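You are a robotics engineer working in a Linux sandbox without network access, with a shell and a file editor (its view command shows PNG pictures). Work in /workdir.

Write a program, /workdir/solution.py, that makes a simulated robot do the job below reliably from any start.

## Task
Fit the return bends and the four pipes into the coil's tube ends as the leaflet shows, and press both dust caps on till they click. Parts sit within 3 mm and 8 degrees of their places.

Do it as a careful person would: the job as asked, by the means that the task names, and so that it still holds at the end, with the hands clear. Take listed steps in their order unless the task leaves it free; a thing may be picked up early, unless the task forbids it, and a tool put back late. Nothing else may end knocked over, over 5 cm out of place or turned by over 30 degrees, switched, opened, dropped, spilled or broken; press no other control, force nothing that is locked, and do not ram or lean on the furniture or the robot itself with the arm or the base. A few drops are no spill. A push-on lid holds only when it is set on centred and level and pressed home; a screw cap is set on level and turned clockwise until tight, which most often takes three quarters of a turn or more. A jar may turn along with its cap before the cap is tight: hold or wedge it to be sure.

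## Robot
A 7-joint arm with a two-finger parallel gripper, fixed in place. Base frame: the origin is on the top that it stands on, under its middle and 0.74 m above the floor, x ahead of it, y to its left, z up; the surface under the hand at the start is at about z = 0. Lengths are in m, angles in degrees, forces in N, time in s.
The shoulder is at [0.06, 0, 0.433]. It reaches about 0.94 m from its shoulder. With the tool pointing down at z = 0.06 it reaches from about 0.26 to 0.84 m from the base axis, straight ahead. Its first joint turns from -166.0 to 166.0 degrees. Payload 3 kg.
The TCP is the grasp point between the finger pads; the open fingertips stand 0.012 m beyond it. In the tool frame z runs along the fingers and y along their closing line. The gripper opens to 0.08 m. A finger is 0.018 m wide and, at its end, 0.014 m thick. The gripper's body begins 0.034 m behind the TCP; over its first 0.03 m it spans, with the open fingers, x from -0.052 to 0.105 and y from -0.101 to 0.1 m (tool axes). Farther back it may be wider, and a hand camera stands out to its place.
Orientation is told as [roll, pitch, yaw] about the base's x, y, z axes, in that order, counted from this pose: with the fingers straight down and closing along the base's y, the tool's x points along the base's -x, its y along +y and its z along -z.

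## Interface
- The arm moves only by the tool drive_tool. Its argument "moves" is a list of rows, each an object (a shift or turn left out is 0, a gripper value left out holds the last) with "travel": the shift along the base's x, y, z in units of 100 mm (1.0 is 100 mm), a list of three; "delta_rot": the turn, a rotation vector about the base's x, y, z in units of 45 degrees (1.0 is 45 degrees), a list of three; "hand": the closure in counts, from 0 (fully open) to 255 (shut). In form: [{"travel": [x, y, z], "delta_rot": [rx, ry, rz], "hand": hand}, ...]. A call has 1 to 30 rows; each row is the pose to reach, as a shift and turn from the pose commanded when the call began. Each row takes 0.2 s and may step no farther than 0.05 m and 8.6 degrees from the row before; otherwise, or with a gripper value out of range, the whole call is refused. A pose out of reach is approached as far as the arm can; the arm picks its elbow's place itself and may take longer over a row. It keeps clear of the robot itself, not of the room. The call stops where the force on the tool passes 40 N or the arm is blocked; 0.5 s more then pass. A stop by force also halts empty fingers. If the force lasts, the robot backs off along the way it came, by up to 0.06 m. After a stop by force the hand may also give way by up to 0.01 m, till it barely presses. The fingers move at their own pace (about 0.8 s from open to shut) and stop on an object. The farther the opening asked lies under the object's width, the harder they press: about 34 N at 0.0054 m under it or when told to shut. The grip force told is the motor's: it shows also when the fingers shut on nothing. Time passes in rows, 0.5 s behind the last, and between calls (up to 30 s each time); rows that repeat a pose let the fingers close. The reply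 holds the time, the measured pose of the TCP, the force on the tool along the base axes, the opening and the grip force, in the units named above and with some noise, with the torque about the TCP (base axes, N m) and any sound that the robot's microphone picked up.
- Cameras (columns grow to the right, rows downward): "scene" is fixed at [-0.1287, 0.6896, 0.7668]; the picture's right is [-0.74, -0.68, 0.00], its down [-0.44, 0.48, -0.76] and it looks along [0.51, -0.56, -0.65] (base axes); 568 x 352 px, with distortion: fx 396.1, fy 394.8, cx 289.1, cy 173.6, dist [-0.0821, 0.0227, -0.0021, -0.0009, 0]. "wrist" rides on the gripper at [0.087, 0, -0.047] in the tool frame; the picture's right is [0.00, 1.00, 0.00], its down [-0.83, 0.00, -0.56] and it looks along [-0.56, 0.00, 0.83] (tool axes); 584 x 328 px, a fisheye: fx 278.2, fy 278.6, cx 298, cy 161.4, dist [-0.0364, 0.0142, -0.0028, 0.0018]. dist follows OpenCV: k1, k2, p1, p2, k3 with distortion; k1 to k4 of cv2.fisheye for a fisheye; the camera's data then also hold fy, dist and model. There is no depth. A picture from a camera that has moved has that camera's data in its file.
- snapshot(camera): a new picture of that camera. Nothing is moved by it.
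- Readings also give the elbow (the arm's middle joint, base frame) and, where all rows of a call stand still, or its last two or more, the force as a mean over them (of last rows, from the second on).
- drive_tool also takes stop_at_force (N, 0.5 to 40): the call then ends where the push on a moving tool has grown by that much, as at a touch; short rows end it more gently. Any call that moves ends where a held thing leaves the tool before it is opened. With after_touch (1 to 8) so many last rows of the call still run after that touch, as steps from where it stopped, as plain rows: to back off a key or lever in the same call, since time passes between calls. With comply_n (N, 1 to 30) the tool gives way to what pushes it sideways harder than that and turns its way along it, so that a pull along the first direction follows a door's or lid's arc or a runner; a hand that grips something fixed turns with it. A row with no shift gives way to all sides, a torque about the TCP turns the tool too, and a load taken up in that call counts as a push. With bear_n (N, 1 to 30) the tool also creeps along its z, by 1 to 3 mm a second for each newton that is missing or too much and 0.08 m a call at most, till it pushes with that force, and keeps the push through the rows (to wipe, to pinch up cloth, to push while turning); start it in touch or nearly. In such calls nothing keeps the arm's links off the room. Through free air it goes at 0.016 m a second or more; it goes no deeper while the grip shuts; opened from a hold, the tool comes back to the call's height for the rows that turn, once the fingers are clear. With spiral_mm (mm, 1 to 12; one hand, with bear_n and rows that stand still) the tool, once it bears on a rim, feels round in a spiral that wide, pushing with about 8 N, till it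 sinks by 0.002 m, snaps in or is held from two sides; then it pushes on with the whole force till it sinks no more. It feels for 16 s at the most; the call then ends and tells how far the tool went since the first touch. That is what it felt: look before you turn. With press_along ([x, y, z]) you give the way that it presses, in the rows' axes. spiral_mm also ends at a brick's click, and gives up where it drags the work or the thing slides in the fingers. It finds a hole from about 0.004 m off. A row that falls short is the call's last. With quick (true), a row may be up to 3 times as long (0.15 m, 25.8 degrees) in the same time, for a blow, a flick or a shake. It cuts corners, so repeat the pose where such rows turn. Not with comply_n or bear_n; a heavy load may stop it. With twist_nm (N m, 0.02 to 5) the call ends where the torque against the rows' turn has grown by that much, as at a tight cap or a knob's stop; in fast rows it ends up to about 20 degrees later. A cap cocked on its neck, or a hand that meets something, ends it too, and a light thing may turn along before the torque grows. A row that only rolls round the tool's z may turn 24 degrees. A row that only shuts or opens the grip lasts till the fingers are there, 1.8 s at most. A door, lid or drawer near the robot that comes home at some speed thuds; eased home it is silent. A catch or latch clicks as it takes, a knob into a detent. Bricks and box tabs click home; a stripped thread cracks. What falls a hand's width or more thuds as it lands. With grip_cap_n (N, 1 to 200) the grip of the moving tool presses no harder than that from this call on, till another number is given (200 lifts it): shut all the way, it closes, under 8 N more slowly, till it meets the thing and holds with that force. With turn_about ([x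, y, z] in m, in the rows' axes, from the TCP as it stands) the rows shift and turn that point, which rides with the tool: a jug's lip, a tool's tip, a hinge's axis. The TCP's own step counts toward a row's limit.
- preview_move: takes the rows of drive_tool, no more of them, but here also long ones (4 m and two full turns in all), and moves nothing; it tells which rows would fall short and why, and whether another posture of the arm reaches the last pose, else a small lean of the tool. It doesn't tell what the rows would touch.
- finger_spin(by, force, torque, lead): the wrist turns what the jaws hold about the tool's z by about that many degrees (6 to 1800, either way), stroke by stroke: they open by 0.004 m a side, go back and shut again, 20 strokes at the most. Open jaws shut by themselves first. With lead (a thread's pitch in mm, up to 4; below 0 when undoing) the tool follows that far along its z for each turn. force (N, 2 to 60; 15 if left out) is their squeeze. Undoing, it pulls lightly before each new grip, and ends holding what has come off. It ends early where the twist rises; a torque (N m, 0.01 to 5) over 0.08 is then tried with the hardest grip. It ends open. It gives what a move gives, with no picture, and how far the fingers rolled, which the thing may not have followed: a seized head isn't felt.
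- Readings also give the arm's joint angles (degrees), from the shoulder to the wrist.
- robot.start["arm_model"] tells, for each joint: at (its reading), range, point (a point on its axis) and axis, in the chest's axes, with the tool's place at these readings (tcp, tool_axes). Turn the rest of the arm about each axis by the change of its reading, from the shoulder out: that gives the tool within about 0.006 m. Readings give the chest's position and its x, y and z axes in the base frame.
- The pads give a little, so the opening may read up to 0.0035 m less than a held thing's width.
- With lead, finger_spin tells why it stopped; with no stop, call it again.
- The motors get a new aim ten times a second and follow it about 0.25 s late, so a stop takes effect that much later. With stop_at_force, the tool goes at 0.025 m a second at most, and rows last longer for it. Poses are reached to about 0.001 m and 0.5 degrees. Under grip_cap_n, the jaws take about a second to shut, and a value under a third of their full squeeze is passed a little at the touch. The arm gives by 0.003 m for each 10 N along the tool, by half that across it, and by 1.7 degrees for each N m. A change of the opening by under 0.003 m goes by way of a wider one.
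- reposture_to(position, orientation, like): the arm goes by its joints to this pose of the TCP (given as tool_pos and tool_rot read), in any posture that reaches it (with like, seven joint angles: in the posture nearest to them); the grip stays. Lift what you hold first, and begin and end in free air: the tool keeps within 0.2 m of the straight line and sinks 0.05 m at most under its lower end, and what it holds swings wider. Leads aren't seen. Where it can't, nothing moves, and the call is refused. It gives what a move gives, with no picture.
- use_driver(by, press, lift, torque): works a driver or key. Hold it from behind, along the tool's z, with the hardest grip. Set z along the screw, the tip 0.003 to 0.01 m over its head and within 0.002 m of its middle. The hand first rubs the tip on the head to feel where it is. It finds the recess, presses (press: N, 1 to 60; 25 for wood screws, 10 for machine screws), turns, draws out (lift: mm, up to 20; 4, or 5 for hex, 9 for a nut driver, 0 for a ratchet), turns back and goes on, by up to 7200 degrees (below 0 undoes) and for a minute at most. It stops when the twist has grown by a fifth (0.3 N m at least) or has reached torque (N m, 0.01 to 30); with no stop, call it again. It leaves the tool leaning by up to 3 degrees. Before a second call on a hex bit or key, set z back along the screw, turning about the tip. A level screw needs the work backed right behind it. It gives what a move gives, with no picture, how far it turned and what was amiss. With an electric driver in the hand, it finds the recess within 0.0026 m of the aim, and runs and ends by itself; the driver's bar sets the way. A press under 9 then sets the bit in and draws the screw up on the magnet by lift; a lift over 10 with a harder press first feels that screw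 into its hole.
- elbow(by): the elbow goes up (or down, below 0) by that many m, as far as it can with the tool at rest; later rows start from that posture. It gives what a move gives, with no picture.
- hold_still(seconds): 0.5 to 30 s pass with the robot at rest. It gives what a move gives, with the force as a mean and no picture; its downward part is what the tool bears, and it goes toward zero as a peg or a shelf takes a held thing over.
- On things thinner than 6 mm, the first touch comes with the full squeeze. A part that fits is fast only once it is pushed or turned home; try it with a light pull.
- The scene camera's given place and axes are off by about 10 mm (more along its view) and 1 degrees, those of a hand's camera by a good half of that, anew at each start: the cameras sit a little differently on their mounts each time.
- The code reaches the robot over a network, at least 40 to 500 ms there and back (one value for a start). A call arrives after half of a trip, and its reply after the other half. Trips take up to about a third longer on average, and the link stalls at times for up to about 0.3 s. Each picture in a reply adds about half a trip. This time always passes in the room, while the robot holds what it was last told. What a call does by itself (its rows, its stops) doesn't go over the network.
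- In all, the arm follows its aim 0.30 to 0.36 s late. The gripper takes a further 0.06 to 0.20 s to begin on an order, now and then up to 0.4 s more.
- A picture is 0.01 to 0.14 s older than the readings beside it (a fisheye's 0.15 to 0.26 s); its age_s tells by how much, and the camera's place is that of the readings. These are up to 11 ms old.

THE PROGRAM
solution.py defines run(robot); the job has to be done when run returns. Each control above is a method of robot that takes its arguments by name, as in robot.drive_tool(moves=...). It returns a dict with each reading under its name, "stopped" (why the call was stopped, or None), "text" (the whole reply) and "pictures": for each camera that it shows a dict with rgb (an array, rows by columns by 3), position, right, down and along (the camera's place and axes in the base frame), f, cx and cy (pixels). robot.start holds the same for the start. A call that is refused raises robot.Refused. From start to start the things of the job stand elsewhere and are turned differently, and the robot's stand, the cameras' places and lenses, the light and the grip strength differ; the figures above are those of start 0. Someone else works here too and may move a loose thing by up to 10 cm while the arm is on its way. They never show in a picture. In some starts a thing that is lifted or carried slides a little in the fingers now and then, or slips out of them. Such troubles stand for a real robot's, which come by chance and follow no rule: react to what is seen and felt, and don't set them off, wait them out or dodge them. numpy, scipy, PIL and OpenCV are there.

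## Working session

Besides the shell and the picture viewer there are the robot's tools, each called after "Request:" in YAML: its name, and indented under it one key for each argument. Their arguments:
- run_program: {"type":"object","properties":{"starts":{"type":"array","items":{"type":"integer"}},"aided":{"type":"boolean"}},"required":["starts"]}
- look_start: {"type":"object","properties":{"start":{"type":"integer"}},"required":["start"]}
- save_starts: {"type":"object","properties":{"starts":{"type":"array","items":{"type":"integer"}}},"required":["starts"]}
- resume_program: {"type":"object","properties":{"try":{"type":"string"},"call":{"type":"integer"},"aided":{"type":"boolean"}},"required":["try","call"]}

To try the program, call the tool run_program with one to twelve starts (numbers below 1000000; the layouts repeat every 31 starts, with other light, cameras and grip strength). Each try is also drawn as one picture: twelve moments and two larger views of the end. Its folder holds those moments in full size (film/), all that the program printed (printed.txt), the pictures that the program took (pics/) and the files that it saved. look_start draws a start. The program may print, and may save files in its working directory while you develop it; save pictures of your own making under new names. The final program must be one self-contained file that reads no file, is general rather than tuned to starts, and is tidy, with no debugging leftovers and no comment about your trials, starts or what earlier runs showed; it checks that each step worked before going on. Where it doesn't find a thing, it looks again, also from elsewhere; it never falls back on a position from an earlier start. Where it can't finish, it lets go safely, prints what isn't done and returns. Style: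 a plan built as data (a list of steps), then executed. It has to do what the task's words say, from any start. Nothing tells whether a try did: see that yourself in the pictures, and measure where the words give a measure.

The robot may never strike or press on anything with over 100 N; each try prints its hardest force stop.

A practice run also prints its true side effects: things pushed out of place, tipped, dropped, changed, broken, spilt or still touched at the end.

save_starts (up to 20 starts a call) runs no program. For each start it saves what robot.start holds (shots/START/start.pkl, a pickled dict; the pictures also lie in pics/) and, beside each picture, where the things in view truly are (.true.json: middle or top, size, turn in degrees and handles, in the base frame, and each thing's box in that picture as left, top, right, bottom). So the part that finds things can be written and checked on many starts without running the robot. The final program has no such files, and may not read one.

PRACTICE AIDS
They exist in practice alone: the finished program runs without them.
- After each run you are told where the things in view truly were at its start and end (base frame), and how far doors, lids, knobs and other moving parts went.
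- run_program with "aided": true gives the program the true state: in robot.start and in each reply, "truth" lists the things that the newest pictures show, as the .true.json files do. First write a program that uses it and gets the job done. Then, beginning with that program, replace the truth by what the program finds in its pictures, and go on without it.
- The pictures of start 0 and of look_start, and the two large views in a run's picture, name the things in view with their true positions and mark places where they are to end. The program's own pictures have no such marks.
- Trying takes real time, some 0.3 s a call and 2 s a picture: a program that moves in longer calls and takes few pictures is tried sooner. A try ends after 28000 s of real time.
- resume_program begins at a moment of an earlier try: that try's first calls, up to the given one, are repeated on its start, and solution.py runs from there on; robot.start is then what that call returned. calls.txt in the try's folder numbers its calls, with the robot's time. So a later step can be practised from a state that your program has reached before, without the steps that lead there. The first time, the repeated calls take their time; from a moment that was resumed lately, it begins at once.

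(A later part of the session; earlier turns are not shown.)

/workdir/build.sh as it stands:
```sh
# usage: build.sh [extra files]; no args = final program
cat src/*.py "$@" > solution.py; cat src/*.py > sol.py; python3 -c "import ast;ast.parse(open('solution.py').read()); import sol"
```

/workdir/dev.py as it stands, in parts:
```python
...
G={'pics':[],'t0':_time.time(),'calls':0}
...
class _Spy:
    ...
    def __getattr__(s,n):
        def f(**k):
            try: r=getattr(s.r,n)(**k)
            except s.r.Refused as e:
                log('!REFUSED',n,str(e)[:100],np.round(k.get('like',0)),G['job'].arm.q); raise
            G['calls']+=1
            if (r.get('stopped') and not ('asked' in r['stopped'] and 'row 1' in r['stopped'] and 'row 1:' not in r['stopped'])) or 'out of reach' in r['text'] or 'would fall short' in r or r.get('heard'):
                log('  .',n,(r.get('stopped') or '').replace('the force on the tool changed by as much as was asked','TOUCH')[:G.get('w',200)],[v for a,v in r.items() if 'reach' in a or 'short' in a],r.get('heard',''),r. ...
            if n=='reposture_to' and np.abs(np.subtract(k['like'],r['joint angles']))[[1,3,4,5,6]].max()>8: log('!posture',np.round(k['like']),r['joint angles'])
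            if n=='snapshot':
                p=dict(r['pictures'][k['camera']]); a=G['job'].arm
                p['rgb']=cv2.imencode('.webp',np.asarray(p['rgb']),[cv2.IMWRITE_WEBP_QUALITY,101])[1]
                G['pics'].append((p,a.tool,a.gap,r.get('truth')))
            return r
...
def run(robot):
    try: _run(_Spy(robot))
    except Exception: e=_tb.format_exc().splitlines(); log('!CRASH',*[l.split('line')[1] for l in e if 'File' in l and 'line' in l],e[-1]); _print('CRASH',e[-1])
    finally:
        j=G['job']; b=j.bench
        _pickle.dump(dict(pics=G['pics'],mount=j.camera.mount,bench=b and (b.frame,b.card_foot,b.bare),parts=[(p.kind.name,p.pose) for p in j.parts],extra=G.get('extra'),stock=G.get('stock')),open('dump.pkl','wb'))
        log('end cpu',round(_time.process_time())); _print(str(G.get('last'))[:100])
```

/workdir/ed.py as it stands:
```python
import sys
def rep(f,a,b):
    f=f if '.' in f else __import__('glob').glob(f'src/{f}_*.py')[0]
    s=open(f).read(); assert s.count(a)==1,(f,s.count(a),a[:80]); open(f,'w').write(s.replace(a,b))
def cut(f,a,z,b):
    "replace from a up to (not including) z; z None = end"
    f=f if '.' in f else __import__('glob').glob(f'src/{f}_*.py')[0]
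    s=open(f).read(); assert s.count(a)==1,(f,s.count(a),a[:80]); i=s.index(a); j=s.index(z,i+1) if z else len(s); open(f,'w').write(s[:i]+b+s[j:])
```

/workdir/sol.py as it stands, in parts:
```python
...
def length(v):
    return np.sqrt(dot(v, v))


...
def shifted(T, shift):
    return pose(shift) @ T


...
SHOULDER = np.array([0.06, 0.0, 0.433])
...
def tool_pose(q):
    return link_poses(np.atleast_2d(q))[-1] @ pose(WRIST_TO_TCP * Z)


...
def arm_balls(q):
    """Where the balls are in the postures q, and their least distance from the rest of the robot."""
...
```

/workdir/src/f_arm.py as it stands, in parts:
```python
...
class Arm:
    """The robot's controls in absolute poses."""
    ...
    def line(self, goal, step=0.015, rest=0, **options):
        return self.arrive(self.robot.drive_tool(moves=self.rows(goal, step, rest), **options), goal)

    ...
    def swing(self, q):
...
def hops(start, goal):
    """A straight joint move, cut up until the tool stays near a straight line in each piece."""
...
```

Request:
run_program:
  starts: [4,9,10,15,18,22,26,17]
  aided: true

```text
start 4: the program ran to its end; ended at 1138 s after 643 calls; force stops 0; side effects: none; picture: runs/016_start4/film.png
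truly, at the start (base frame, m): thin inlet pipe middle [0.35, 0.63, 0.044], turned -90.0 degrees; outlet pipe middle [0.4, 0.63, 0.039], turned -90.0 degrees; thin inlet pipe middle [0.35, -0.13, 0.044], turned -90.0 degrees; outlet pipe middle [0.4, -0.13, 0.039], turned -90.0 degrees; return bend middle [0.354, 0.492, 0.006], turned -30.0 degrees; return bend middle [0.43, 0.045, 0.022], turned 150.0 degrees; return bend middle [0.442, 0.311, 0.022], turned -174.0 degrees; return bend middle [0.204, -0.134, 0.022], turned 78.0 degrees; return bend middle [0.423, 0.393, 0.022], turned -79.0 degrees; return bend middle [0.405, 0.093, 0.022], turned 152.0 degrees; return bend middle [0.469, 0.62, 0.022], turned 138.0 degrees; return bend middle [0.344, -0.215, 0.022], turned 168.0 degrees; return bend middle [0.469, 0.691, 0.022], turned 74.0 degrees; return bend middle [0.404, 0.212, 0.022], turned 100.0 degrees; dust cap middle [0.432, 0.448, 0.008], turned -35.0 degrees; dust cap middle [0.376, 0.03, 0.008], turned -10.0 degrees
truly, at the end (base frame, m): thin inlet pipe middle [0.286, 0.433, 0.1], turned -148.0 degrees; outlet pipe middle [0.314, 0.067, 0.095], turned -150.0 degrees; thin inlet pipe middle [0.286, 0.083, 0.1], turned -148.0 degrees; outlet pipe middle [0.314, 0.417, 0.095], turned -30.0 degrees; return bend middle [0.286, 0.385, 0.084], turned -90.0 degrees; return bend middle [0.3, 0.234, 0.084], turned 150.0 degrees; return bend middle [0.3, 0.266, 0.084], turned -30.0 degrees; return bend middle [0.286, 0.131, 0.084], turned 90.0 degrees; return bend middle [0.314, 0.369, 0.084], turned -89.0 degrees; return bend middle [0.314, 0.305, 0.084], turned 90.0 degrees; return bend middle [0.314, 0.179, 0.084], turned -90.0 degrees; return bend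 middle [0.286, 0.321, 0.084], turned 90.0 degrees; return bend middle [0.314, 0.115, 0.084], turned -90.0 degrees; return bend middle [0.286, 0.194, 0.084], turned 90.0 degrees; dust cap middle [0.314, 0.067, 0.124], turned -6.0 degrees; dust cap middle [0.314, 0.417, 0.124], turned 49.0 degrees
('All the parts are in their places, and both caps have clicked.',)

start 9: the program ran to its end; ended at 1293 s after 734 calls; force stops 0; side effects: none; picture: runs/016_start9/film.png
truly, at the start (base frame, m): thin inlet pipe middle [0.35, 0.13, 0.044], turned -90.0 degrees; outlet pipe middle [0.4, 0.13, 0.039], turned -90.0 degrees; thin inlet pipe middle [0.35, -0.63, 0.044], turned -90.0 degrees; outlet pipe middle [0.4, -0.63, 0.039], turned -90.0 degrees; return bend middle [0.196, 0.156, 0.022], turned 75.0 degrees; return bend middle [0.151, -0.573, 0.022], turned 56.0 degrees; return bend middle [0.375, 0.222, 0.022], turned 122.0 degrees; return bend middle [0.222, -0.38, 0.006], turned -85.0 degrees; return bend middle [0.214, -0.165, 0.006], turned -103.0 degrees; return bend middle [0.38, -0.753, 0.022], turned -30.0 degrees; return bend middle [0.2, -0.098, 0.022], turned 136.0 degrees; return bend middle [0.188, -0.654, 0.022], turned 177.0 degrees; return bend middle [0.445, -0.303, 0.022], turned -3.0 degrees; return bend middle [0.381, -0.695, 0.022], turned -111.0 degrees; dust cap middle [0.388, -0.305, 0.008], turned 102.0 degrees; dust cap middle [0.454, -0.721, 0.008], turned 24.0 degrees
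truly, at the end (base frame, m): thin inlet pipe middle [0.286, -0.417, 0.1], turned -90.0 degrees; outlet pipe middle [0.314, -0.432, 0.095], turned -30.0 degrees; thin inlet pipe middle [0.286, -0.067, 0.1], turned -150.0 degrees; outlet pipe middle [0.314, -0.083, 0.095], turned -31.0 degrees; return bend middle [0.314, -0.131, 0.084], turned 90.0 degrees; return bend middle [0.314, -0.195, 0.084], turned 90.0 degrees; return bend middle [0.314, -0.385, 0.084], turned 90.0 degrees; return bend middle [0.286, -0.305, 0.084], turned 90.0 degrees; return bend middle [0.286, -0.115, 0.084], turned -89.0 degrees; return bend middle [0.286, -0.369, 0.084], turned 90.0 degrees; return bend middle [0.286, -0.179, 0.084], turned 90.0 degrees; return bend middle [0.3, -0.234, 0.084], turned -30.0 degrees; return bend middle [0.3, -0.266, 0.084], turned 150.0 degrees; return bend middle [0.314, -0.321, 0.084], turned -90.0 degrees; dust cap middle [0.314, -0.432, 0.124], turned 70.0 degrees; dust cap middle [0.314, -0.083, 0.124], turned -120.0 degrees
('All the parts are in their places, and both caps have clicked.',)

start 10: the program ran to its end; ended at 1063 s after 624 calls; force stops 0; side effects: none; picture: runs/016_start10/film.png
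truly, at the start (base frame, m): thin inlet pipe middle [0.35, 0.43, 0.044], turned -90.0 degrees; outlet pipe middle [0.4, 0.43, 0.039], turned -90.0 degrees; thin inlet pipe middle [0.35, -0.33, 0.044], turned -90.0 degrees; outlet pipe middle [0.4, -0.33, 0.039], turned -90.0 degrees; return bend middle [0.415, 0.053, 0.022], turned 108.0 degrees; return bend middle [0.192, -0.269, 0.022], turned 86.0 degrees; return bend middle [0.181, 0.29, 0.022], turned -51.0 degrees; return bend middle [0.403, -0.003, 0.022], turned -147.0 degrees; return bend middle [0.384, 0.499, 0.022], turned 24.0 degrees; return bend middle [0.252, -0.345, 0.022], turned 8.0 degrees; return bend middle [0.206, 0.364, 0.022], turned 14.0 degrees; return bend middle [0.4, -0.086, 0.022], turned -139.0 degrees; return bend middle [0.089, 0.379, 0.022], turned 29.0 degrees; return bend middle [0.357, -0.19, 0.006], turned 36.0 degrees; dust cap middle [0.161, 0.117, 0.008], turned -52.0 degrees; dust cap middle [0.106, -0.204, 0.008], turned 37.0 degrees
truly, at the end (base frame, m): thin inlet pipe middle [0.502, 0.138, 0.006], turned 33.0 degrees; outlet pipe middle [0.314, -0.132, 0.095], turned -89.0 degrees; thin inlet pipe middle [0.35, -0.33, 0.044], turned -90.0 degrees; outlet pipe middle [0.314, 0.217, 0.095], turned -31.0 degrees; return bend middle [0.314, -0.021, 0.084], turned -90.0 degrees; return bend middle [0.314, -0.085, 0.084], turned -90.0 degrees; return bend middle [0.314, 0.106, 0.084], turned -90.0 degrees; return bend middle [0.286, 0.122, 0.084], turned -90.0 degrees; return bend middle [0.3, 0.034, 0.084], turned -30.0 degrees; return bend middle [0.286, -0.006, 0.084], turned -90.0 degrees; return bend middle [0.314, 0.169, 0.084], turned 90.0 degrees; return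 bend middle [0.3, 0.066, 0.084], turned -30.0 degrees; return bend middle [0.286, -0.069, 0.084], turned -90.0 degrees; return bend middle [0.286, 0.185, 0.084], turned 90.0 degrees; dust cap middle [0.118, 0.479, 0.008], turned -25.0 degrees; dust cap middle [0.106, -0.204, 0.008], turned 37.0 degrees
('Not done (there is nowhere to put the thin inlet pipe down):', 'fit the right inlet pipe; fit the

start 15: the program ran to its end; ended at 1263 s after 707 calls; force stops 0; side effects: none; picture: runs/016_start15/film.png
truly, at the start (base frame, m): thin inlet pipe middle [0.35, 0.13, 0.044], turned -90.0 degrees; outlet pipe middle [0.4, 0.13, 0.039], turned -90.0 degrees; thin inlet pipe middle [0.35, -0.63, 0.044], turned -90.0 degrees; outlet pipe middle [0.4, -0.63, 0.039], turned -90.0 degrees; return bend middle [0.18, 0.004, 0.022], turned 131.0 degrees; return bend middle [0.418, -0.335, 0.022], turned 178.0 degrees; return bend middle [0.245, -0.157, 0.027], turned -54.0 degrees; return bend middle [0.284, -0.584, 0.022], turned -1.0 degrees; return bend middle [0.366, -0.139, 0.022], turned 99.0 degrees; return bend middle [0.426, -0.711, 0.022], turned -129.0 degrees; return bend middle [0.342, 0.224, 0.022], turned 62.0 degrees; return bend middle [0.152, -0.469, 0.022], turned 59.0 degrees; return bend middle [0.184, -0.211, 0.022], turned 68.0 degrees; return bend middle [0.159, -0.582, 0.022], turned 82.0 degrees; dust cap middle [0.281, 0.132, 0.008], turned -4.0 degrees; dust cap middle [0.222, -0.546, 0.008], turned -101.0 degrees
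truly, at the end (base frame, m): thin inlet pipe middle [0.286, -0.417, 0.1], turned -90.0 degrees; outlet pipe middle [0.314, -0.432, 0.095], turned -30.0 degrees; thin inlet pipe middle [0.286, -0.067, 0.1], turned -150.0 degrees; outlet pipe middle [0.314, -0.083, 0.095], turned -31.0 degrees; return bend middle [0.286, -0.305, 0.084], turned 90.0 degrees; return bend middle [0.314, -0.385, 0.084], turned 90.0 degrees; return bend middle [0.286, -0.115, 0.084], turned 90.0 degrees; return bend middle [0.314, -0.321, 0.084], turned 90.0 degrees; return bend middle [0.3, -0.266, 0.084], turned 150.0 degrees; return bend middle [0.3, -0.234, 0.084], turned 150.0 degrees; return bend middle [0.314, -0.131, 0.084], turned 90.0 degrees; return bend middle [0.314, -0.194, 0.084], turned 90.0 degrees; return bend middle [0.286, -0.178, 0.084], turned -90.0 degrees; return bend middle [0.286, -0.369, 0.084], turned -90.0 degrees; dust cap middle [0.314, -0.083, 0.124], turned -33.0 degrees; dust cap middle [0.314, -0.432, 0.124], turned -107.0 degrees
('All the parts are in their places, and both caps have clicked.',)

start 18: the program ran to its end; ended at 963 s after 453 calls; force stops 0; side effects: none; picture: runs/016_start18/film.png
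truly, at the start (base frame, m): thin inlet pipe middle [0.297, 0.198, 0.044], turned -45.0 degrees; outlet pipe middle [0.332, 0.233, 0.039], turned -45.0 degrees; thin inlet pipe middle [0.834, -0.339, 0.044], turned -45.0 degrees; outlet pipe middle [0.87, -0.304, 0.039], turned -45.0 degrees; return bend middle [0.207, -0.016, 0.022], turned 84.0 degrees; return bend middle [0.576, -0.256, 0.026], turned 46.0 degrees; return bend middle [0.308, -0.209, 0.022], turned 42.0 degrees; return bend middle [0.572, 0.047, 0.022], turned 53.0 degrees; return bend middle [0.493, 0.087, 0.022], turned 66.0 degrees; return bend middle [0.776, -0.349, 0.022], turned 168.0 degrees; return bend middle [0.223, 0.163, 0.022], turned -125.0 degrees; return bend middle [0.587, -0.027, 0.022], turned -133.0 degrees; return bend middle [0.365, 0.075, 0.022], turned -175.0 degrees; return bend middle [0.708, -0.135, 0.022], turned 28.0 degrees; dust cap middle [0.373, -0.182, 0.008], turned -126.0 degrees; dust cap middle [0.717, -0.429, 0.008], turned -82.0 degrees
truly, at the end (base frame, m): thin inlet pipe middle [0.392, 0.013, 0.1], turned 58.0 degrees; outlet pipe middle [0.669, -0.225, 0.095], turned 15.0 degrees; thin inlet pipe middle [0.639, -0.234, 0.1], turned 137.0 degrees; outlet pipe middle [0.422, 0.021, 0.095], turned 134.0 degrees; return bend middle [0.605, -0.2, 0.084], turned -45.0 degrees; return bend middle [0.456, -0.012, 0.084], turned 135.0 degrees; return bend middle [0.519, -0.095, 0.084], turned 15.0 degrees; return bend middle [0.501, -0.057, 0.084], turned -45.0 degrees; return bend middle [0.47, -0.065, 0.084], turned 135.0 degrees; return bend middle [0.425, -0.02, 0.084], turned -45.0 degrees; return bend middle [0.542, -0.117, 0.084], turned -165.0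 degrees; return bend middle [0.56, -0.155, 0.084], turned -45.0 degrees; return bend middle [0.591, -0.147, 0.084], turned 135.0 degrees; return bend middle [0.635, -0.192, 0.084], turned -45.0 degrees; dust cap middle [0.373, -0.182, 0.008], turned -126.0 degrees; dust cap middle [0.717, -0.429, 0.008], turned -82.0 degrees
('Not done (there is nowhere to put the thin inlet pipe down):', 'fit the left inlet pipe; check the

start 22: the program ran to its end; ended at 1611 s after 886 calls; force stops 0; side effects: none; picture: runs/016_start22/film.png
truly, at the start (base frame, m): thin inlet pipe middle [0.83, -0.35, 0.044], turned -180.0 degrees; outlet pipe middle [0.83, -0.4, 0.039], turned -180.0 degrees; thin inlet pipe middle [0.07, -0.35, 0.044], turned -180.0 degrees; outlet pipe middle [0.07, -0.4, 0.039], turned -180.0 degrees; return bend middle [0.439, -0.338, 0.03], turned 173.0 degrees; return bend middle [0.43, -0.443, 0.022], turned -146.0 degrees; return bend middle [0.847, -0.157, 0.022], turned 88.0 degrees; return bend middle [-0.019, -0.418, 0.022], turned -165.0 degrees; return bend middle [0.58, -0.442, 0.022], turned -70.0 degrees; return bend middle [0.009, -0.358, 0.022], turned -162.0 degrees; return bend middle [0.635, -0.428, 0.022], turned 98.0 degrees; return bend middle [0.278, -0.211, 0.022], turned -111.0 degrees; return bend middle [0.549, -0.181, 0.022], turned 5.0 degrees; return bend middle [0.418, -0.223, 0.022], turned 179.0 degrees; dust cap middle [0.67, -0.374, 0.008], turned -124.0 degrees; dust cap middle [0.123, -0.21, 0.008], turned -19.0 degrees
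truly, at the end (base frame, m): thin inlet pipe middle [0.83, -0.35, 0.044], turned -180.0 degrees; outlet pipe middle [0.83, -0.4, 0.039], turned -180.0 degrees; thin inlet pipe middle [0.07, -0.35, 0.044], turned -180.0 degrees; outlet pipe middle [0.268, -0.314, 0.095], turned -120.0 degrees; return bend middle [0.378, -0.314, 0.084], turned 0.0 degrees; return bend middle [0.466, -0.3, 0.084], turned -120.0 degrees; return bend middle [0.522, -0.286, 0.084], turned 0.0 degrees; return bend middle [0.434, -0.3, 0.084], turned -120.0 degrees; return bend middle [0.506, -0.314, 0.084], turned 0.0 degrees; return bend middle [0.395, -0.286, 0.084], turned -180.0 degrees; return bend middle [0.315, -0.314, 0.084], turned 180.0 degrees; return bend middle [0.585, -0.286, 0.084], turned 180.0 degrees; return bend middle [0.569, -0.314, 0.084], turned 0.0 degrees; return bend middle [0.331, -0.286, 0.084], turned -180.0 degrees; dust cap middle [0.67, -0.374, 0.008], turned -124.0 degrees; dust cap middle [0.123, -0.21, 0.008], turned -19.0 degrees
('Not done (no outlet pipe is to be had):', 'fit the left outlet pipe; fit the right inlet pipe; fit

start 26: the program ran to its end; ended at 2356 s after 1447 calls; force stops 0; side effects: none; picture: runs/016_start26/film.png
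truly, at the start (base frame, m): thin inlet pipe middle [0.35, 0.73, 0.044], turned -90.0 degrees; outlet pipe middle [0.4, 0.73, 0.039], turned -90.0 degrees; thin inlet pipe middle [0.35, -0.03, 0.044], turned -90.0 degrees; outlet pipe middle [0.4, -0.03, 0.039], turned -90.0 degrees; return bend middle [0.163, 0.354, 0.022], turned -162.0 degrees; return bend middle [0.239, 0.296, 0.027], turned 21.0 degrees; return bend middle [0.23, 0.75, 0.022], turned -4.0 degrees; return bend middle [0.188, 0.008, 0.022], turned -92.0 degrees; return bend middle [0.436, 0.498, 0.022], turned -126.0 degrees; return bend middle [0.4, 0.169, 0.022], turned 30.0 degrees; return bend middle [0.127, 0.463, 0.022], turned 138.0 degrees; return bend middle [0.4, 0.292, 0.022], turned -154.0 degrees; return bend middle [0.434, 0.333, 0.022], turned -9.0 degrees; return bend middle [0.277, -0.14, 0.022], turned 76.0 degrees; dust cap middle [0.13, 0.568, 0.008], turned -10.0 degrees; dust cap middle [0.192, 0.216, 0.008], turned 149.0 degrees
truly, at the end (base frame, m): thin inlet pipe middle [0.35, 0.73, 0.044], turned -90.0 degrees; outlet pipe middle [0.4, 0.73, 0.039], turned -90.0 degrees; thin inlet pipe middle [0.35, -0.03, 0.044], turned -90.0 degrees; outlet pipe middle [0.4, -0.03, 0.039], turned -90.0 degrees; return bend middle [0.314, 0.405, 0.084], turned 90.0 degrees; return bend middle [0.314, 0.215, 0.084], turned -90.0 degrees; return bend middle [0.286, 0.294, 0.084], turned 90.0 degrees; return bend middle [0.3, 0.334, 0.084], turned -30.0 degrees; return bend middle [0.286, 0.231, 0.084], turned 90.0 degrees; return bend middle [-0.078, 0.439, 0.022], turned 90.0 degrees; return bend middle [0.314, 0.469, 0.084], turned 90.0 degrees; return bend middle [0.314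, 0.279, 0.084], turned -90.0 degrees; return bend middle [0.3, 0.366, 0.084], turned 150.0 degrees; return bend middle [0.286, 0.422, 0.084], turned 90.0 degrees; dust cap middle [0.13, 0.568, 0.008], turned -10.0 degrees; dust cap middle [0.002, 0.449, 0.008], turned 137.0 degrees
('Not done (no return bend is to be had):', 'fit the front-row bend 4; fit the right outlet pipe; fi

start 17: the program ran to its end; ended at 1329 s after 759 calls; force stops 0; side effects: none; picture: runs/016_start17/film.png
truly, at the start (base frame, m): thin inlet pipe middle [0.3, 0.68, 0.044], turned -90.0 degrees; outlet pipe middle [0.35, 0.68, 0.039], turned -90.0 degrees; thin inlet pipe middle [0.3, -0.08, 0.044], turned -90.0 degrees; outlet pipe middle [0.35, -0.08, 0.039], turned -90.0 degrees; return bend middle [0.314, 0.424, 0.027], turned -17.0 degrees; return bend middle [0.336, -0.156, 0.022], turned -53.0 degrees; return bend middle [0.213, 0.668, 0.022], turned -176.0 degrees; return bend middle [0.361, 0.262, 0.022], turned -102.0 degrees; return bend middle [0.351, 0.779, 0.022], turned 143.0 degrees; return bend middle [0.345, 0.161, 0.022], turned 99.0 degrees; return bend middle [0.17, 0.761, 0.022], turned 131.0 degrees; return bend middle [0.19, 0.1, 0.027], turned 154.0 degrees; return bend middle [0.05, 0.601, 0.022], turned 180.0 degrees; return bend middle [0.43, 0.377, 0.022], turned 85.0 degrees; dust cap middle [0.401, 0.638, 0.008], turned 16.0 degrees; dust cap middle [0.25, -0.088, 0.008], turned -132.0 degrees
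truly, at the end (base frame, m): thin inlet pipe middle [0.236, 0.483, 0.1], turned -160.0 degrees; outlet pipe middle [0.264, 0.467, 0.095], turned -30.0 degrees; thin inlet pipe middle [0.236, 0.133, 0.1], turned -150.0 degrees; outlet pipe middle [0.264, 0.118, 0.095], turned -30.0 degrees; return bend middle [0.25, 0.284, 0.084], turned 150.0 degrees; return bend middle [0.264, 0.228, 0.084], turned -90.0 degrees; return bend middle [0.264, 0.165, 0.084], turned 90.0 degrees; return bend middle [0.236, 0.181, 0.084], turned -90.0 degrees; return bend middle [0.25, 0.316, 0.084], turned 150.0 degrees; return bend middle [0.236, 0.372, 0.084], turned 90.0 degrees; return bend middle [0.236, 0.245, 0.084], turned -90.0 degrees; return bend middle [0.264, 0.356, 0.084], turned 90.0 degrees; return bend middle [0.264, 0.419, 0.084], turned 90.0 degrees; return bend middle [0.236, 0.435, 0.084], turned 90.0 degrees; dust cap middle [0.264, 0.467, 0.124], turned 2.0 degrees; dust cap middle [0.264, 0.118, 0.124], turned -137.0 degrees
('All the parts are in their places, and both caps have clicked.',)
```

```bash
cd /workdir && for s in 4 9 15 17; do W=150 python3 brief.py 16_$s | tail -n +2; done
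```

```text
## 4 L4 spirals 1  930 c637 p90 end cpu 67
c249 p38 == front 2 [.104 -.038 .023] t0 cost 6.5 .3 .2 w44 [0 0 26] tilt0 DETOUR [-.18 .22 0] t0
c334 p49 == front 4 [.055 .243 .006] t90 cost 14.4 2.8 .2 w52 [3 10 19] tilt77 DETOUR [-.16 .21 .01] t90
c448 p62 == right inlet pipe [.05 .38 .033] t0 cost .4 .2 3.7 w12 [-1 1 44] tilt15
c461 p63 !REFUSED reposture_to it found no way there; nothing moved [66 9 -23 156 149 -22 -47] [72.2 31.4 -17.8 121.8 71.9 9.2 29.2]
c462 p63 !REFUSED reposture_to it found no way there; nothing moved [66 9 -23 156 149 -22 -47] [75.7 28.1 -22.4 123.4 64.1 11.5 36.7]
c463 p63 !REFUSED reposture_to it found no way there; nothing moved [66 9 -23 156 149 -22 -47] [79.3 25.2 -27.1 124.2 56.8 13.9 43.6]
c464 p63 !REFUSED reposture_to it found no way there; nothing moved [66 9 -23 156 149 -22 -47] [82.8 22.3 -31.7 124.6 49.9 16.4 49.7]
c465 p63 >> the arm found no way
c488 p66 == right inlet pipe [.05 -.38 .033] t0 cost .5 .4 3.8 w12 [1 1 44] tilt15
c501 p67 !REFUSED reposture_to it found no way there; nothing moved [60 7 -20 151 130 -11 -47] [27.6 24.9 -35 163.9 17.1 1.7 97.3]
c502 p67 !REFUSED reposture_to it found no way there; nothing moved [60 7 -19 151 128 -10 -47] [43.3 21 -50.5 165.2 18.9 7.9 95]
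c517 p68   ['row 6 (row 6: joint 5 6 at its end (1 is at the shoulder); short by .005 m and .0 degrees)'] [-.6 .2 -.1] [-16.7 23.3 37.2 143.6 163.8 -3
## 9 L9 spirals 3 1161 c730 p104 end cpu 96
c71 p20 == across 1 [-.1 .152 .023] t0 cost 4.6 3.5 .3 w12 [2 -0 44] tilt31 DETOUR [-.23 -.23 0] t0
c88 p22 hand m0.32/.51 ERR [1.4 2.9 -.4] yaw 3 tilt 0/12
c117 p28 == across 1 [-.087 .085 .006] t90 cost 15.7 4.8 .3 w52 [1 11 16] tilt82 DETOUR [-.29 -.21 .01] t90
c131 p29 !REFUSED reposture_to it found no way there; nothing moved [-111 30 20 138 -14 -4 -29] [-128.5 43.6 40.2 161.3 -127.4 22.2 24]
c132 p29 !REFUSED reposture_to it found no way there; nothing moved [-112 34 9 145 -18 -6 -27] [-128.7 35 43.7 163.8 -120.3 16.4 21.6]
c133 p29 !REFUSED reposture_to it found no way there; nothing moved [-112 34 9 145 -18 -6 -27] [-128.9 24.2 46.9 166.9 -109 8.5 15]
c272 p44 == back 3 [-.149 -.323 .023] t0 cost 1.0 .1 .4 w12 [0 0 40] tilt0
c290 p46   ['row 21 (row 21: joint 7 at its end (1 is at the shoulder); short by .003 m and 6.0 degrees)'] [-.6 -.9 -.1] [56.0 45.1 -70.5 159.6 88.7 4
c291 p46   ['row 1 (row 1: joint 7 at its end (1 is at the shoulder); short by .012 m and .0 degrees)'] [.3 -.4 .5] [57.5 46.8 -71.9 159.7 88.5 43.8 1
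c297 p47 hand m0.62/.85 MOVED [1.7 .2 1.9] [.1 -11.8 .1] ERR [-.1 -.9 -1.1] yaw -0 tilt 12/0
c301 p48 hand m0.81/.81 ERR [.3 -.1 -1] yaw -0 tilt 0/12
c310 p48 press True -2.4
c342 p52 == front 1 [.079 -.503 .022] t6 cost 1.4 1.0 .8 w44 [0 3 30] tilt30
c356 p54 hand m0.68/.71 ERR [-.3 -.6 -.4] yaw 1 tilt 0/6
c426 p61 == front 4 [-.297 -.183 .006] t90 cost 8.3 .2 .4 w44 [0 10 23] tilt80 DETOUR [0 -.17 .07] t0
c450 p64 >> the bend does not go down all the way
c462 p65 press True -4.9
c604 p83 == left inlet pipe [.05 -.38 .033] t0 cost .0 .1 4.0 w12 [0 0 44] tilt0
c616 p84 !REFUSED reposture_to it found no way there; nothing moved [-68 9 59 151 130 -10 -101] [-59.4 26.7 8.1 110.3 29.6 37.3 -32.5]
## 15 L15 spirals 1 1081 c698 p102 end cpu 93
c72 p20 == across 1 [-.12 .254 .023] t0 cost 6.7 4.3 .4 w12 [-3 0 44] tilt30 DETOUR [.11 .56 0] t0
c118 p28 == across 1 [-.056 .093 .027] t13 cost 3.2 3.0 .1 w12 [1 0 42] tilt7 DETOUR [-.3 -.22 0] t0
c136 p31 hand m0.76/.76 ERR [0 -.1 -.1] yaw -1 tilt 0/8
c236 p43 == back 2 [-.016 -.334 .023] t0 cost 1.1 .2 .0 w12 [0 0 40] tilt0
c251 p45 hand m0.59/.79 MOVED [2.4 -0 .3] [-1.3 -10.2 -.3] ERR [.5 .8 -.1] yaw 0 tilt 10/1
c255 p46 hand m0.73/.73 ERR [-.2 .3 -.2] yaw 0 tilt 0/10
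c261 p46 press True 5.1
c380 p59 == front 3 [-.116 .039 .023] t0 cost 1.3 1.1 3.0 w44 [-0 -2 30] tilt20
c400 p61   ['row 20 (row 20: joint 5 7 at its end (1 is at the shoulder); short by .003 m and 7.0 degrees)'] [-.4 -.1 -.3] [12.9 30.9 -30.8 142.8 164.
c407 p62   ['row 20 (row 20: joint 5 7 at its end (1 is at the shoulder); short by .003 m and 7.0 degrees)'] [-.2 -.9 -.4] [12.8 30.9 -30.7 142.6 164.
c408 p62 >> the bend does not go down all the way
c409 p62 !REFUSED reposture_to it found no way there; nothing moved [-108 35 24 135 30 13 62] [-1.9 12.5 -18.1 131.1 132.8 .5 114.3]
c410 p62 !REFUSED reposture_to it found no way there; nothing moved [-108 35 24 135 30 13 62] [-28.3 9.1 9.8 130.4 125.2 -5.6 119.4]
c411 p62 !REFUSED reposture_to it found no way there; nothing moved [-108 35 24 135 30 13 62] [-69.5 11.1 52.3 127.5 125.2 -13.3 115]
c412 p62 !REFUSED reposture_to it found no way there; nothing moved [-96 25 45 129 81 -3 83] [-84 14 67.2 122.6 132.5 -19.4 104.4]
c413 p62 >> the arm found no way
c413 p62 !REFUSED reposture_to it found no way there; nothing moved [-99 25 48 126 85 -5 79] [-88.9 15 72 117.7 139.9 -24 95.2]
c414 p62 !REFUSED reposture_to it found no way there; nothing moved [-100 26 50 124 86 -8 77] [-92.6 16.5 76.5 113.3 142.3 -28.9 91.2]
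c415 p62 !REFUSED reposture_to it found no way there; nothing moved [-100 25 49 122 90 -10 73] [-91.9 15.7 75.1 108.1 149.2 -32.6 83.8]
c416 p62   ['row 2 (row 2: joint 5 6 at its end (1 is at the shoulder); short by .006 m and .0 degrees)'] [.0 .3 .6] [-82.7 10.9 61.1 104.6 163.8 -33.
c416 p62 !REFUSED reposture_to it found no way there; nothing moved [-98 24 28 126 54 11 64] [-82.7 10.9 61.1 104.6 163.8 -33.1 70.7]
c417 p62   ['row 1 (row 1: joint 5 6 at its end (1 is at the shoulder); short by .009 m and .0 degrees)'] [-.2 -.2 .7] [-83.0 10.5 61.2 104.9 163.9 -3
c417 p62 >> the arm found no way
c579 p81 == left inlet pipe [.05 -.38 .033] t0 cost .0 .1 4.0 w12 [0 0 44] tilt0
c591 p82 !REFUSED reposture_to it found no way there; nothing moved [-69 9 61 152 133 -12 -101] [-61.8 33.1 10.6 108.2 34.8 31.7 -32]
c624 p90 == right dust cap [-.079 -.296 .008] t0 cost .0 .2 .1 w21 [0 0 15] tilt0
c638 p92 hand m0.50/.79 MOVED [-1.8 -.1 1.8] [-.2 -1.9 -.2] ERR [2.1 .4 -1.5] yaw -74 tilt 2/0
## 17 L17 spirals 1 1116 c751 p111 end cpu 99
c72 p20 == across 1 [-.06 -.2 .027] t14 cost 4.7 5.0 .1 w12 [3 0 45] tilt42 DETOUR [-.18 .16 0] t0
c74 p20  preview_move ["row 4 5 6 7 (row 4: the arm would meet the robot's body; short by .004 m and .0 degrees; no clear posture reaches the last pos
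c74 p20 >> the arm would fall short
c84 p23 == across 1 [-.06 -.2 .027] t13 cost 6.5 3.9 1.1 w12 [13 -0 41] tilt39 DETOUR [-.18 .16 0] t0
c96 p24 !route [1.0 32.0 -10.0 154.0 -135.0 -26.0 -52.0] [62.0 41.0 19.0 116.0 10.0 58.0 -153.0]
c97 p24 !REFUSED reposture_to it found no way there; nothing moved [10 3 16 130 -95 -5 -47] [6.9 25.8 -14.1 155.1 -139 -30.6 -45.5]
c98 p24 !REFUSED reposture_to it found no way there; nothing moved [24 19 4 139 -85 7 -75] [-3.4 19.6 -.7 153.9 -151.8 -32.8 -28.8]
c99 p24   ['row 2 (row 2: joint 5 6 at its end (1 is at the shoulder); short by .006 m and .0 degrees)'] [.6 -1.3 -.2] [-24.4 18.5 23.7 153.0 -163.8 -
c99 p24 !REFUSED reposture_to it found no way there; nothing moved [13 18 17 138 -91 8 -66] [-24.4 18.5 23.7 153 -163.8 -32.9 -13.1]
c100 p24   ['row 1 (row 1: joint 5 6 at its end (1 is at the shoulder); short by .009 m and .0 degrees)'] [-.1 -.2 -1.0] [-24.9 18.1 23.9 153.4 -163.3
c100 p24 >> the arm found no way
c101 p24 !REFUSED reposture_to it found no way there; nothing moved [-63 -1 -7 131 -74 7 -116] [-47.7 9.2 13.2 141 -123.1 -12.5 -60.1]
c147 p32 == across 1 dust cap [.151 .338 .008] t0 cost 6.2 2.2 .2 w21 [0 7 20] tilt7 DETOUR [-.2 .18 0] t0
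c165 p35 hand m0.93/.93 ERR [-.2 .5 -.1] yaw -5 tilt 0/6
c208 p41 == across 2 [.181 .077 .023] t0 cost .2 .4 .3 w44 [0 0 26] tilt0
c219 p42   row 5: the held thing left the tool[1.1 .2 .3] [52.4 37.4 -5.2 127.1 10.9 15.9 42.8]
c219 p42 >> the bend slipped out of the fingers
c255 p48 == back 1 [-.037 .368 .023] t0 cost 1.8 .5 .7 w12 [-1 0 40] tilt30
c269 p50 hand m0.54/.89 MOVED [.7 -.3 2] [.9 -10.8 .6] ERR [0 1.2 -.9] yaw 0 tilt 11/1
c272 p51 hand m0.91/.91 ERR [.3 1.2 -1.1] yaw 0 tilt 0/10
c281 p51 press True -4.1
c449 p70 == front 4 [.186 .066 .006] t90 cost 12.6 1.4 .2 w44 [0 8 16] tilt90 DETOUR [-.29 .15 .01] t90
c562 p83 == right inlet pipe [.05 .38 .033] t0 cost .5 .2 4.5 w12 [-1 0 44] tilt15
c573 p84 !REFUSED reposture_to it found no way there; nothing moved [70 9 -11 156 152 -25 -34] [78.8 32.6 -14.1 120.5 74.6 6.4 23]
c574 p84 !REFUSED reposture_to it found no way there; nothing moved [70 9 -11 156 152 -25 -34] [82.7 29.2 -19 122.5 66.3 8.8 31.3]
c575 p84 !REFUSED reposture_to it found no way there; nothing moved [70 9 -11 156 152 -25 -34] [86.7 26 -24.1 123.9 58.8 11.3 38.6]
c576 p84 !REFUSED reposture_to it found no way there; nothing moved [70 9 -11 156 152 -25 -34] [92.4 23.4 -30.9 124.5 52.9 14.4 44.4]
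c577 p84 >> the arm found no way
```

```bash
cd /workdir && for s in 10 18 22 26; do W=150 python3 brief.py 16_$s | tail -n +2 | awk '{k=$0; sub(/^c[0-9]+ p[0-9]+ /,"",k); if(c[k]++<2) print}'; done
```

```text
## 10 L10 spirals 1  977 c610 p82 end cpu 94
c68 p20 == across 1 dust cap [-.139 .067 .008] t0 cost 4.8 7.2 .2 w21 [1 0 22] tilt39 DETOUR [-.18 .43 0] t0
c187 p34 == back 2 [-.048 -.395 .023] t0 cost 1.1 .3 1.8 w12 [0 0 40] tilt0
c201 p35 !REFUSED reposture_to it found no way there; nothing moved [23 16 -38 153 -143 -17 41] [-44 9.7 -4.5 137.2 -26.9 29.8 -30.2]
c203 p35 !REFUSED reposture_to it found no way there; nothing moved [23 16 -38 153 -143 -17 41] [-13.7 11.2 -17.7 144.6 -83.4 9.1 3.2]
c204 p35 !REFUSED reposture_to it found no way there; nothing moved [23 16 -38 153 -143 -17 41] [-14.5 6.3 -16.3 146.8 -71.9 11.3 -8.7]
c205 p35 !REFUSED reposture_to it found no way there; nothing moved [23 16 -38 153 -143 -17 41] [-14.6 1.7 -15 148.1 -61.9 14.1 -18.8]
c206 p35 >> the arm found no way
c228 p39 == back 2 [.103 -.053 .023] t0 cost 1.4 .4 1.9 w12 [1 0 40] tilt15
c242 p40 !REFUSED reposture_to it found no way there; nothing moved [10 17 13 156 125 -22 -194] [16.2 18.7 -13.1 150.1 -4 23.1 -24.5]
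c243 p40 !REFUSED reposture_to it found no way there; nothing moved [10 17 13 156 125 -22 -194] [16.8 13.5 -14.1 150.4 -5.5 28 -23.8]
c244 p40 !REFUSED reposture_to it found no way there; nothing moved [10 17 13 156 125 -22 -194] [17 8.5 -14.7 150 -6.9 33.3 -23.2]
c245 p40 !REFUSED reposture_to it found no way there; nothing moved [10 17 13 156 125 -22 -194] [17.1 4.2 -14.9 149.1 -7.9 38.5 -22.8]
c246 p40 >> the arm found no way
c382 p56 == front 2 [-.065 -.489 .023] t0 cost 2.4 .2 4.0 w12 [14 0 36] tilt15
c395 p57 !REFUSED reposture_to it found no way there; nothing moved [-27 6 -8 155 -110 -12 -162] [-81.6 31.7 11.4 132.1 -2.6 31.1 20.6]
c396 p57 !REFUSED reposture_to it found no way there; nothing moved [-24 12 1 154 -118 -8 -160] [-81.9 27.5 12.1 132.4 -1.3 34.9 20.1]
c413 p59 == front 3 [-.182 -.516 .023] t0 cost .9 .3 2.9 w44 [-0 -2 30] tilt20
c437 p61   ["row 5 (row 5: the arm would meet the robot's body; short by .013 m and .0 degrees)"] [-.4 1.2 .0] [114.4 24.1 -57.6 162.5 156.3 6.6 84.7]
c439 p62 == front 4 [.057 -.241 .006] t90 cost 15.3 2.3 .4 w52 [-3 10 19] tilt77 DETOUR [-.08 -.47 .01] t90
c473 p66 == front 4 [-.066 -.489 .006] t90 cost 7.3 .6 .3 w44 [0 10 22] tilt50 DETOUR [0 .17 .07] t0
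c533 p74 == right outlet pipe [.1 .38 .042] t0 cost .3 .4 .3 w16 [0 -1 52] tilt15
c549 p76 hand m0.69/.90 MOVED [-.9 -0 -.6] [.6 -8.1 .5] ERR [1.2 -3 1.5] yaw 90 tilt 8/1
c552 p77 hand m0.97/.97 ERR [1.6 -2.3 .5] yaw 90 tilt 0/9
c589 p81 == right inlet pipe [.05 .38 .033] t0 cost .0 .1 5.2 w12 [0 0 44] tilt0
c602 p82 !REFUSED reposture_to it found no way there; nothing moved [26 13 -62 153 -151 -24 -2] [27.4 9.7 2.2 146.3 -47.5 9.4 -48.9]
c603 p82 !REFUSED reposture_to it found no way there; nothing moved [26 13 -62 153 -151 -24 -2] [25.1 5.1 6.3 147.1 -36.7 12.8 -58.4]
c604 p82 !REFUSED reposture_to it found no way there; nothing moved [26 13 -62 153 -151 -24 -2] [24.7 1.1 8.2 146.9 -27.9 16.6 -65.9]
c606 p82 !REFUSED reposture_to it found no way there; nothing moved [26 13 -62 153 -151 -24 -2] [30.3 -8.8 -18.5 150.3 -55.9 16.4 -58.1]
c607 p82 >> there is nowhere to put the thin inlet pipe down
c607 p82 >> there is nowhere to put the thin inlet pipe down
c607 p82 >> Not done (there is nowhere to put the thin inlet pipe down): fit the right inlet pipe; fit the left inlet pipe; check the bends and the pi
## 18 L18 spirals 6  814 c453 p63 end cpu 57
c111 p23 == back 1 [.106 -.146 .023] t0 cost 1.4 .2 .3 w12 [-1 0 40] tilt15
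c127 p25 hand m0.31/.82 MOVED [1.7 .6 1.9] [-1.4 -15.3 .3] ERR [1.8 -.9 -2] yaw -1 tilt 15/1
c130 p26 hand m0.86/.86 ERR [1.7 -.8 -2.5] yaw -0 tilt 0/15
c138 p26 press True 4.5
c143 p27 == back 2 [.012 .245 .023] t0 cost 1.5 2.0 .1 w12 [0 0 44] tilt0
c160 p29 hand m0.55/.79 MOVED [3.1 .4 .8] [.2 -11.3 -.1] ERR [.5 .5 -.3] yaw -0 tilt 11/1
c163 p30 hand m0.85/.85 ERR [.9 .7 -.3] yaw 0 tilt 0/11
c170 p30 press True 6.4
c175 p31 == back 3 [.138 .079 .023] t0 cost 1.4 .2 .1 w12 [1 0 40] tilt15
c187 p33 hand m0.59/.92 MOVED [1.4 .5 2.3] [-.4 -14.3 .6] ERR [1.5 -.2 -1] yaw -1 tilt 14/0
c191 p34 hand m0.77/.77 ERR [-1.1 .2 -1.3] yaw -1 tilt 0/14
c196 p34 press True 4.8
c396 p57 == right inlet pipe [.05 -.38 .033] t0 cost 1.8 5.1 1.8 w12 [-5 3 42] tilt45
c419 p59 press True 2.5
c424 p60 == left inlet pipe [.05 .38 .033] t0 cost .0 .3 1.3 w12 [0 0 44] tilt0
c442 p62   ['row 18 (row 18: joint 7 at its end (1 is at the shoulder); short by .003 m and 5.0 degrees)'] [.6 .2 .1] [-91.8 52.3 71.3 157.6 -90.1 48.
c443 p62   ['row 1 (row 1: joint 7 at its end (1 is at the shoulder); short by .012 m and .0 degrees)'] [.2 -.2 .0] [-93.1 54.9 72.8 157.7 -90.6 51.6 
c449 p63   ['row 18 (row 18: joint 7 at its end (1 is at the shoulder); short by .003 m and 5.0 degrees)'] [.3 -.4 -.4] [-90.6 49.5 70.6 157.7 -88.9 4
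c450 p63   ['row 1 (row 1: joint 7 at its end (1 is at the shoulder); short by .012 m and .0 degrees)'] [.6 .2 -.1] [-91.1 49.9 71.6 157.8 -88.7 46.8 
c450 p63 >> the thin inlet pipe does not go down all the way
c450 p63 >> there is nowhere to put the thin inlet pipe down
c450 p63 >> there is nowhere to put the thin inlet pipe down
c450 p63 >> Not done (there is nowhere to put the thin inlet pipe down): fit the left inlet pipe; check the bends and the pipes; press on the right du
c453 p63   ['row 3 (row 3: joint 7 at its end (1 is at the shoulder); short by .003 m and .0 degrees)'] [.3 .5 .2] [-92.5 50.3 72.7 158.3 -89.0 47.2 -
## 22 L22 spirals 1 1292 c886 p188 end cpu 102
c70 p20 == across 1 [.038 -.011 .031] t4 cost 3.3 1.2 .3 w44 [-0 -8 27] tilt14 DETOUR [-.2 .1 0] t0
c108 p25 == across 1 [.142 .13 .023] t0 cost 1.0 .4 .4 w12 [0 0 40] tilt0
c123 p27   ['row 15 (row 15: joint 7 at its end (1 is at the shoulder); short by .001 m and 5.0 degrees)'] [-.3 .2 -.3] [41.0 74.4 -74.3 132.7 88.9 68
c130 p28   ['row 15 (row 15: joint 7 at its end (1 is at the shoulder); short by .001 m and 5.0 degrees)'] [.3 -.9 -.3] [40.4 73.0 -73.6 132.6 87.8 66
c131 p28 >> the bend does not go down all the way
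c217 p41 == back 1 [-.089 -.172 .023] t0 cost 1.7 .4 .1 w12 [1 0 40] tilt30
c231 p42  reposture_to the held thing left the tool[-.1 -.3 .4] [-25.0 18.7 -16.3 140.8 -20.7 43.8 -27.4]
c231 p42 >> the bend slipped out of the fingers
c241 p45 == back 1 [.058 -.44 .023] t0 cost .9 .3 .3 w12 [0 0 40] tilt0
c256 p46  reposture_to the held thing left the tool[.1 -.1 -.2] [-9.5 16.0 -34.4 152.8 33.1 16.3 105.4]
c256 p46 >> the bend slipped out of the fingers
c401 p64 == front 2 [.067 -.096 .01] t106 cost 2.9 2.3 4.1 w44 [0 10 23] tilt80
c427 p66 press True 3.7
c489 p73 == right outlet pipe [.1 -.38 .042] t0 cost .2 .3 .2 w16 [0 0 52] tilt0
c540 p84 >> no outlet pipe is to be had
c565 p92 >> no outlet pipe is to be had
c885 p188 >> Not done (no outlet pipe is to be had): fit the left outlet pipe; fit the right inlet pipe; fit the left inlet pipe; check the bends and 
## 26 L26 spirals 0 1853 c1447 p353 end cpu 202
c70 p20 == across 1 dust cap [-.108 -.134 .008] t0 cost 3.9 7.2 .2 w21 [2 -1 19] tilt13 DETOUR [-.3 .1 0] t0
c213 p37 == back 3 [.101 -.181 .023] t0 cost 1.1 .2 .2 w12 [0 0 40] tilt0
c232 p39   ['row 9 (row 9: joint 7 at its end (1 is at the shoulder); short by .002 m and 9.0 degrees)'] [.0 .0 -.2] [-23.0 74.7 76.9 133.4 -87.4 70.2
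c240 p40   ['row 9 (row 9: joint 7 at its end (1 is at the shoulder); short by .002 m and 9.0 degrees)'] [-.2 .2 .1] [-23.1 74.7 76.7 133.4 -87.5 70.1
c241 p40 >> the bend does not go down all the way
c264 p44 stock missing ['bend']
c291 p52 stock missing ['bend']
c519 p98 == front 3 [-.023 -.49 .023] t0 cost .7 .2 2.3 w44 [-0 -1 30] tilt10
c610 p119 >> no bend is to be had
c677 p137 >> no bend is to be had
c1096 p253 stock missing ['bend' 'outlet pipe']
c1446 p353 >> Not done (no bend is to be had): fit the front 4; fit the right outlet pipe; fit the left outlet pipe; fit the right inlet pipe; fit the
```

```bash
cd /workdir
python3 - <<'E'
from ed import *
rep('dev.py',"            G['calls']+=1\n","            G['calls']+=1\n            if 'joint angles' in r: G.setdefault('Q',[]).append((G['calls'],n,len(k.get('moves',[])),k.get('like'),r['joint angles'],r['time_s']))\n")
rep('dev.py',"stock=G.get('stock')","stock=G.get('stock'),Q=G.get('Q')")
E
cat > dev_x.py <<'E'

import pickle
def run(robot):
    arm=Arm(robot); rng=np.random.default_rng(int(abs(arm.tool[1,3])*1e4)); D=[]
    arm.line(shifted(arm.tool,max(.34-arm.tool[2,3],0)*Z),.03)
    n=0
    while n<32 and len(D)<90:
        q=np.array([rng.uniform(-70,70),rng.uniform(-10,60),rng.uniform(-80,80),rng.uniform(125,168),rng.uniform(-158,158),rng.uniform(-28,70),rng.uniform(-200,110)])
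        T=tool_pose(q)[0]
        if T[2,2]>-.75 or not .2<T[2,3]<.4 or length((T[:3,3]-SHOULDER)[:2])>.33 or np.abs(q-arm.q).max()>150: continue
        path=np.linspace(arm.q,q,40); balls,own=arm_balls(path); P=tool_pose(path)[:,:3,3]
        if own.min()<.03 or balls[...,2].min()<.19 or P[:,2].min()<.19 or len(hops(arm.q,q))>1 or (n and length((P-SHOULDER)[:,:2]).max()>.4): continue
        rec=dict(frm=arm.q,like=q); D.append(rec)
        if not arm.swing(q): continue
        n+=1; rec['got']=arm.q; rec['seq']=[]
        for dz,step,rest,o in((0,.015,4,{}),(-.04,.025,0,{}),(.04,.004,0,{})):
            a=arm.q; arm.line(shifted(arm.aim,dz*Z),step,rest,**o); rec['seq'].append((a,dz,arm.q))
    pickle.dump(D,open('D.pkl','wb'))
E
sh build.sh dev_x.py
```

```text
(no output)
```

Request:
run_program:
  starts: [22,20,18]
  aided: true

```text
start 22: the program ran to its end; ended at 321 s after 129 calls; force stops 0; side effects: none; picture: runs/017_start22/film.png
truly, at the start (base frame, m): thin inlet pipe middle [0.83, -0.35, 0.044], turned -180.0 degrees; outlet pipe middle [0.83, -0.4, 0.039], turned -180.0 degrees; thin inlet pipe middle [0.07, -0.35, 0.044], turned -180.0 degrees; outlet pipe middle [0.07, -0.4, 0.039], turned -180.0 degrees; return bend middle [0.439, -0.338, 0.03], turned 173.0 degrees; return bend middle [0.43, -0.443, 0.022], turned -146.0 degrees; return bend middle [0.847, -0.157, 0.022], turned 88.0 degrees; return bend middle [-0.019, -0.418, 0.022], turned -165.0 degrees; return bend middle [0.58, -0.442, 0.022], turned -70.0 degrees; return bend middle [0.009, -0.358, 0.022], turned -162.0 degrees; return bend middle [0.635, -0.428, 0.022], turned 98.0 degrees; return bend middle [0.278, -0.211, 0.022], turned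 -111.0 degrees; return bend middle [0.549, -0.181, 0.022], turned 5.0 degrees; return bend middle [0.418, -0.223, 0.022], turned 179.0 degrees; dust cap middle [0.67, -0.374, 0.008], turned -124.0 degrees; dust cap middle [0.123, -0.21, 0.008], turned -19.0 degrees
truly, at the end (base frame, m): thin inlet pipe middle [0.83, -0.35, 0.044], turned -180.0 degrees; outlet pipe middle [0.83, -0.4, 0.039], turned -180.0 degrees; thin inlet pipe middle [0.07, -0.35, 0.044], turned -180.0 degrees; outlet pipe middle [0.07, -0.4, 0.039], turned -180.0 degrees; return bend middle [0.439, -0.338, 0.03], turned 173.0 degrees; return bend middle [0.43, -0.443, 0.022], turned -146.0 degrees; return bend middle [0.847, -0.157, 0.022], turned 88.0 degrees; return bend middle [-0.019, -0.418, 0.022], turned -165.0 degrees; return bend middle [0.58, -0.442, 0.022], turned -70.0 degrees; return bend middle [0.009, -0.358, 0.022], turned -162.0 degrees; return bend middle [0.635, -0.428, 0.022], turned 98.0 degrees; return bend middle [0.278, -0.211, 0.022], turned -111.0 degrees; return bend middle [0.549, -0.181, 0.022], turned 5.0 degrees; return bend middle [0.418, -0.223, 0.022], turned 179.0 degrees; dust cap middle [0.67, -0.374, 0.008], turned -124.0 degrees; dust cap middle [0.123, -0.21, 0.008], turned -19.0 degrees

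start 20: the simulator could not run this start; take another

start 18: the program ran to its end; ended at 346 s after 129 calls; force stops 0; side effects: none; picture: runs/017_start18/film.png
truly, at the start (base frame, m): thin inlet pipe middle [0.297, 0.198, 0.044], turned -45.0 degrees; outlet pipe middle [0.332, 0.233, 0.039], turned -45.0 degrees; thin inlet pipe middle [0.834, -0.339, 0.044], turned -45.0 degrees; outlet pipe middle [0.87, -0.304, 0.039], turned -45.0 degrees; return bend middle [0.207, -0.016, 0.022], turned 84.0 degrees; return bend middle [0.576, -0.256, 0.026], turned 46.0 degrees; return bend middle [0.308, -0.209, 0.022], turned 42.0 degrees; return bend middle [0.572, 0.047, 0.022], turned 53.0 degrees; return bend middle [0.493, 0.087, 0.022], turned 66.0 degrees; return bend middle [0.776, -0.349, 0.022], turned 168.0 degrees; return bend middle [0.223, 0.163, 0.022], turned -125.0 degrees; return bend middle [0.587, -0.027, 0.022], turned -133.0 degrees; return bend middle [0.365, 0.075, 0.022], turned -175.0 degrees; return bend middle [0.708, -0.135, 0.022], turned 28.0 degrees; dust cap middle [0.373, -0.182, 0.008], turned -126.0 degrees; dust cap middle [0.717, -0.429, 0.008], turned -82.0 degrees
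truly, at the end (base frame, m): thin inlet pipe middle [0.297, 0.198, 0.044], turned -45.0 degrees; outlet pipe middle [0.332, 0.233, 0.039], turned -45.0 degrees; thin inlet pipe middle [0.834, -0.339, 0.044], turned -45.0 degrees; outlet pipe middle [0.87, -0.304, 0.039], turned -45.0 degrees; return bend middle [0.207, -0.016, 0.022], turned 84.0 degrees; return bend middle [0.576, -0.256, 0.026], turned 46.0 degrees; return bend middle [0.308, -0.209, 0.022], turned 42.0 degrees; return bend middle [0.572, 0.047, 0.022], turned 53.0 degrees; return bend middle [0.493, 0.087, 0.022], turned 66.0 degrees; return bend middle [0.776, -0.349, 0.022], turned 168.0 degrees; return bend middle [0.223, 0.163, 0.022], turned -125.0 degrees; return bend middle [0.587, -0.027, 0.022], turned -133.0 degrees; return bend middle [0.365, 0.075, 0.022], turned -175.0 degrees; return bend middle [0.708, -0.135, 0.022], turned 28.0 degrees; dust cap middle [0.373, -0.182, 0.008], turned -126.0 degrees; dust cap middle [0.717, -0.429, 0.008], turned -82.0 degrees
```

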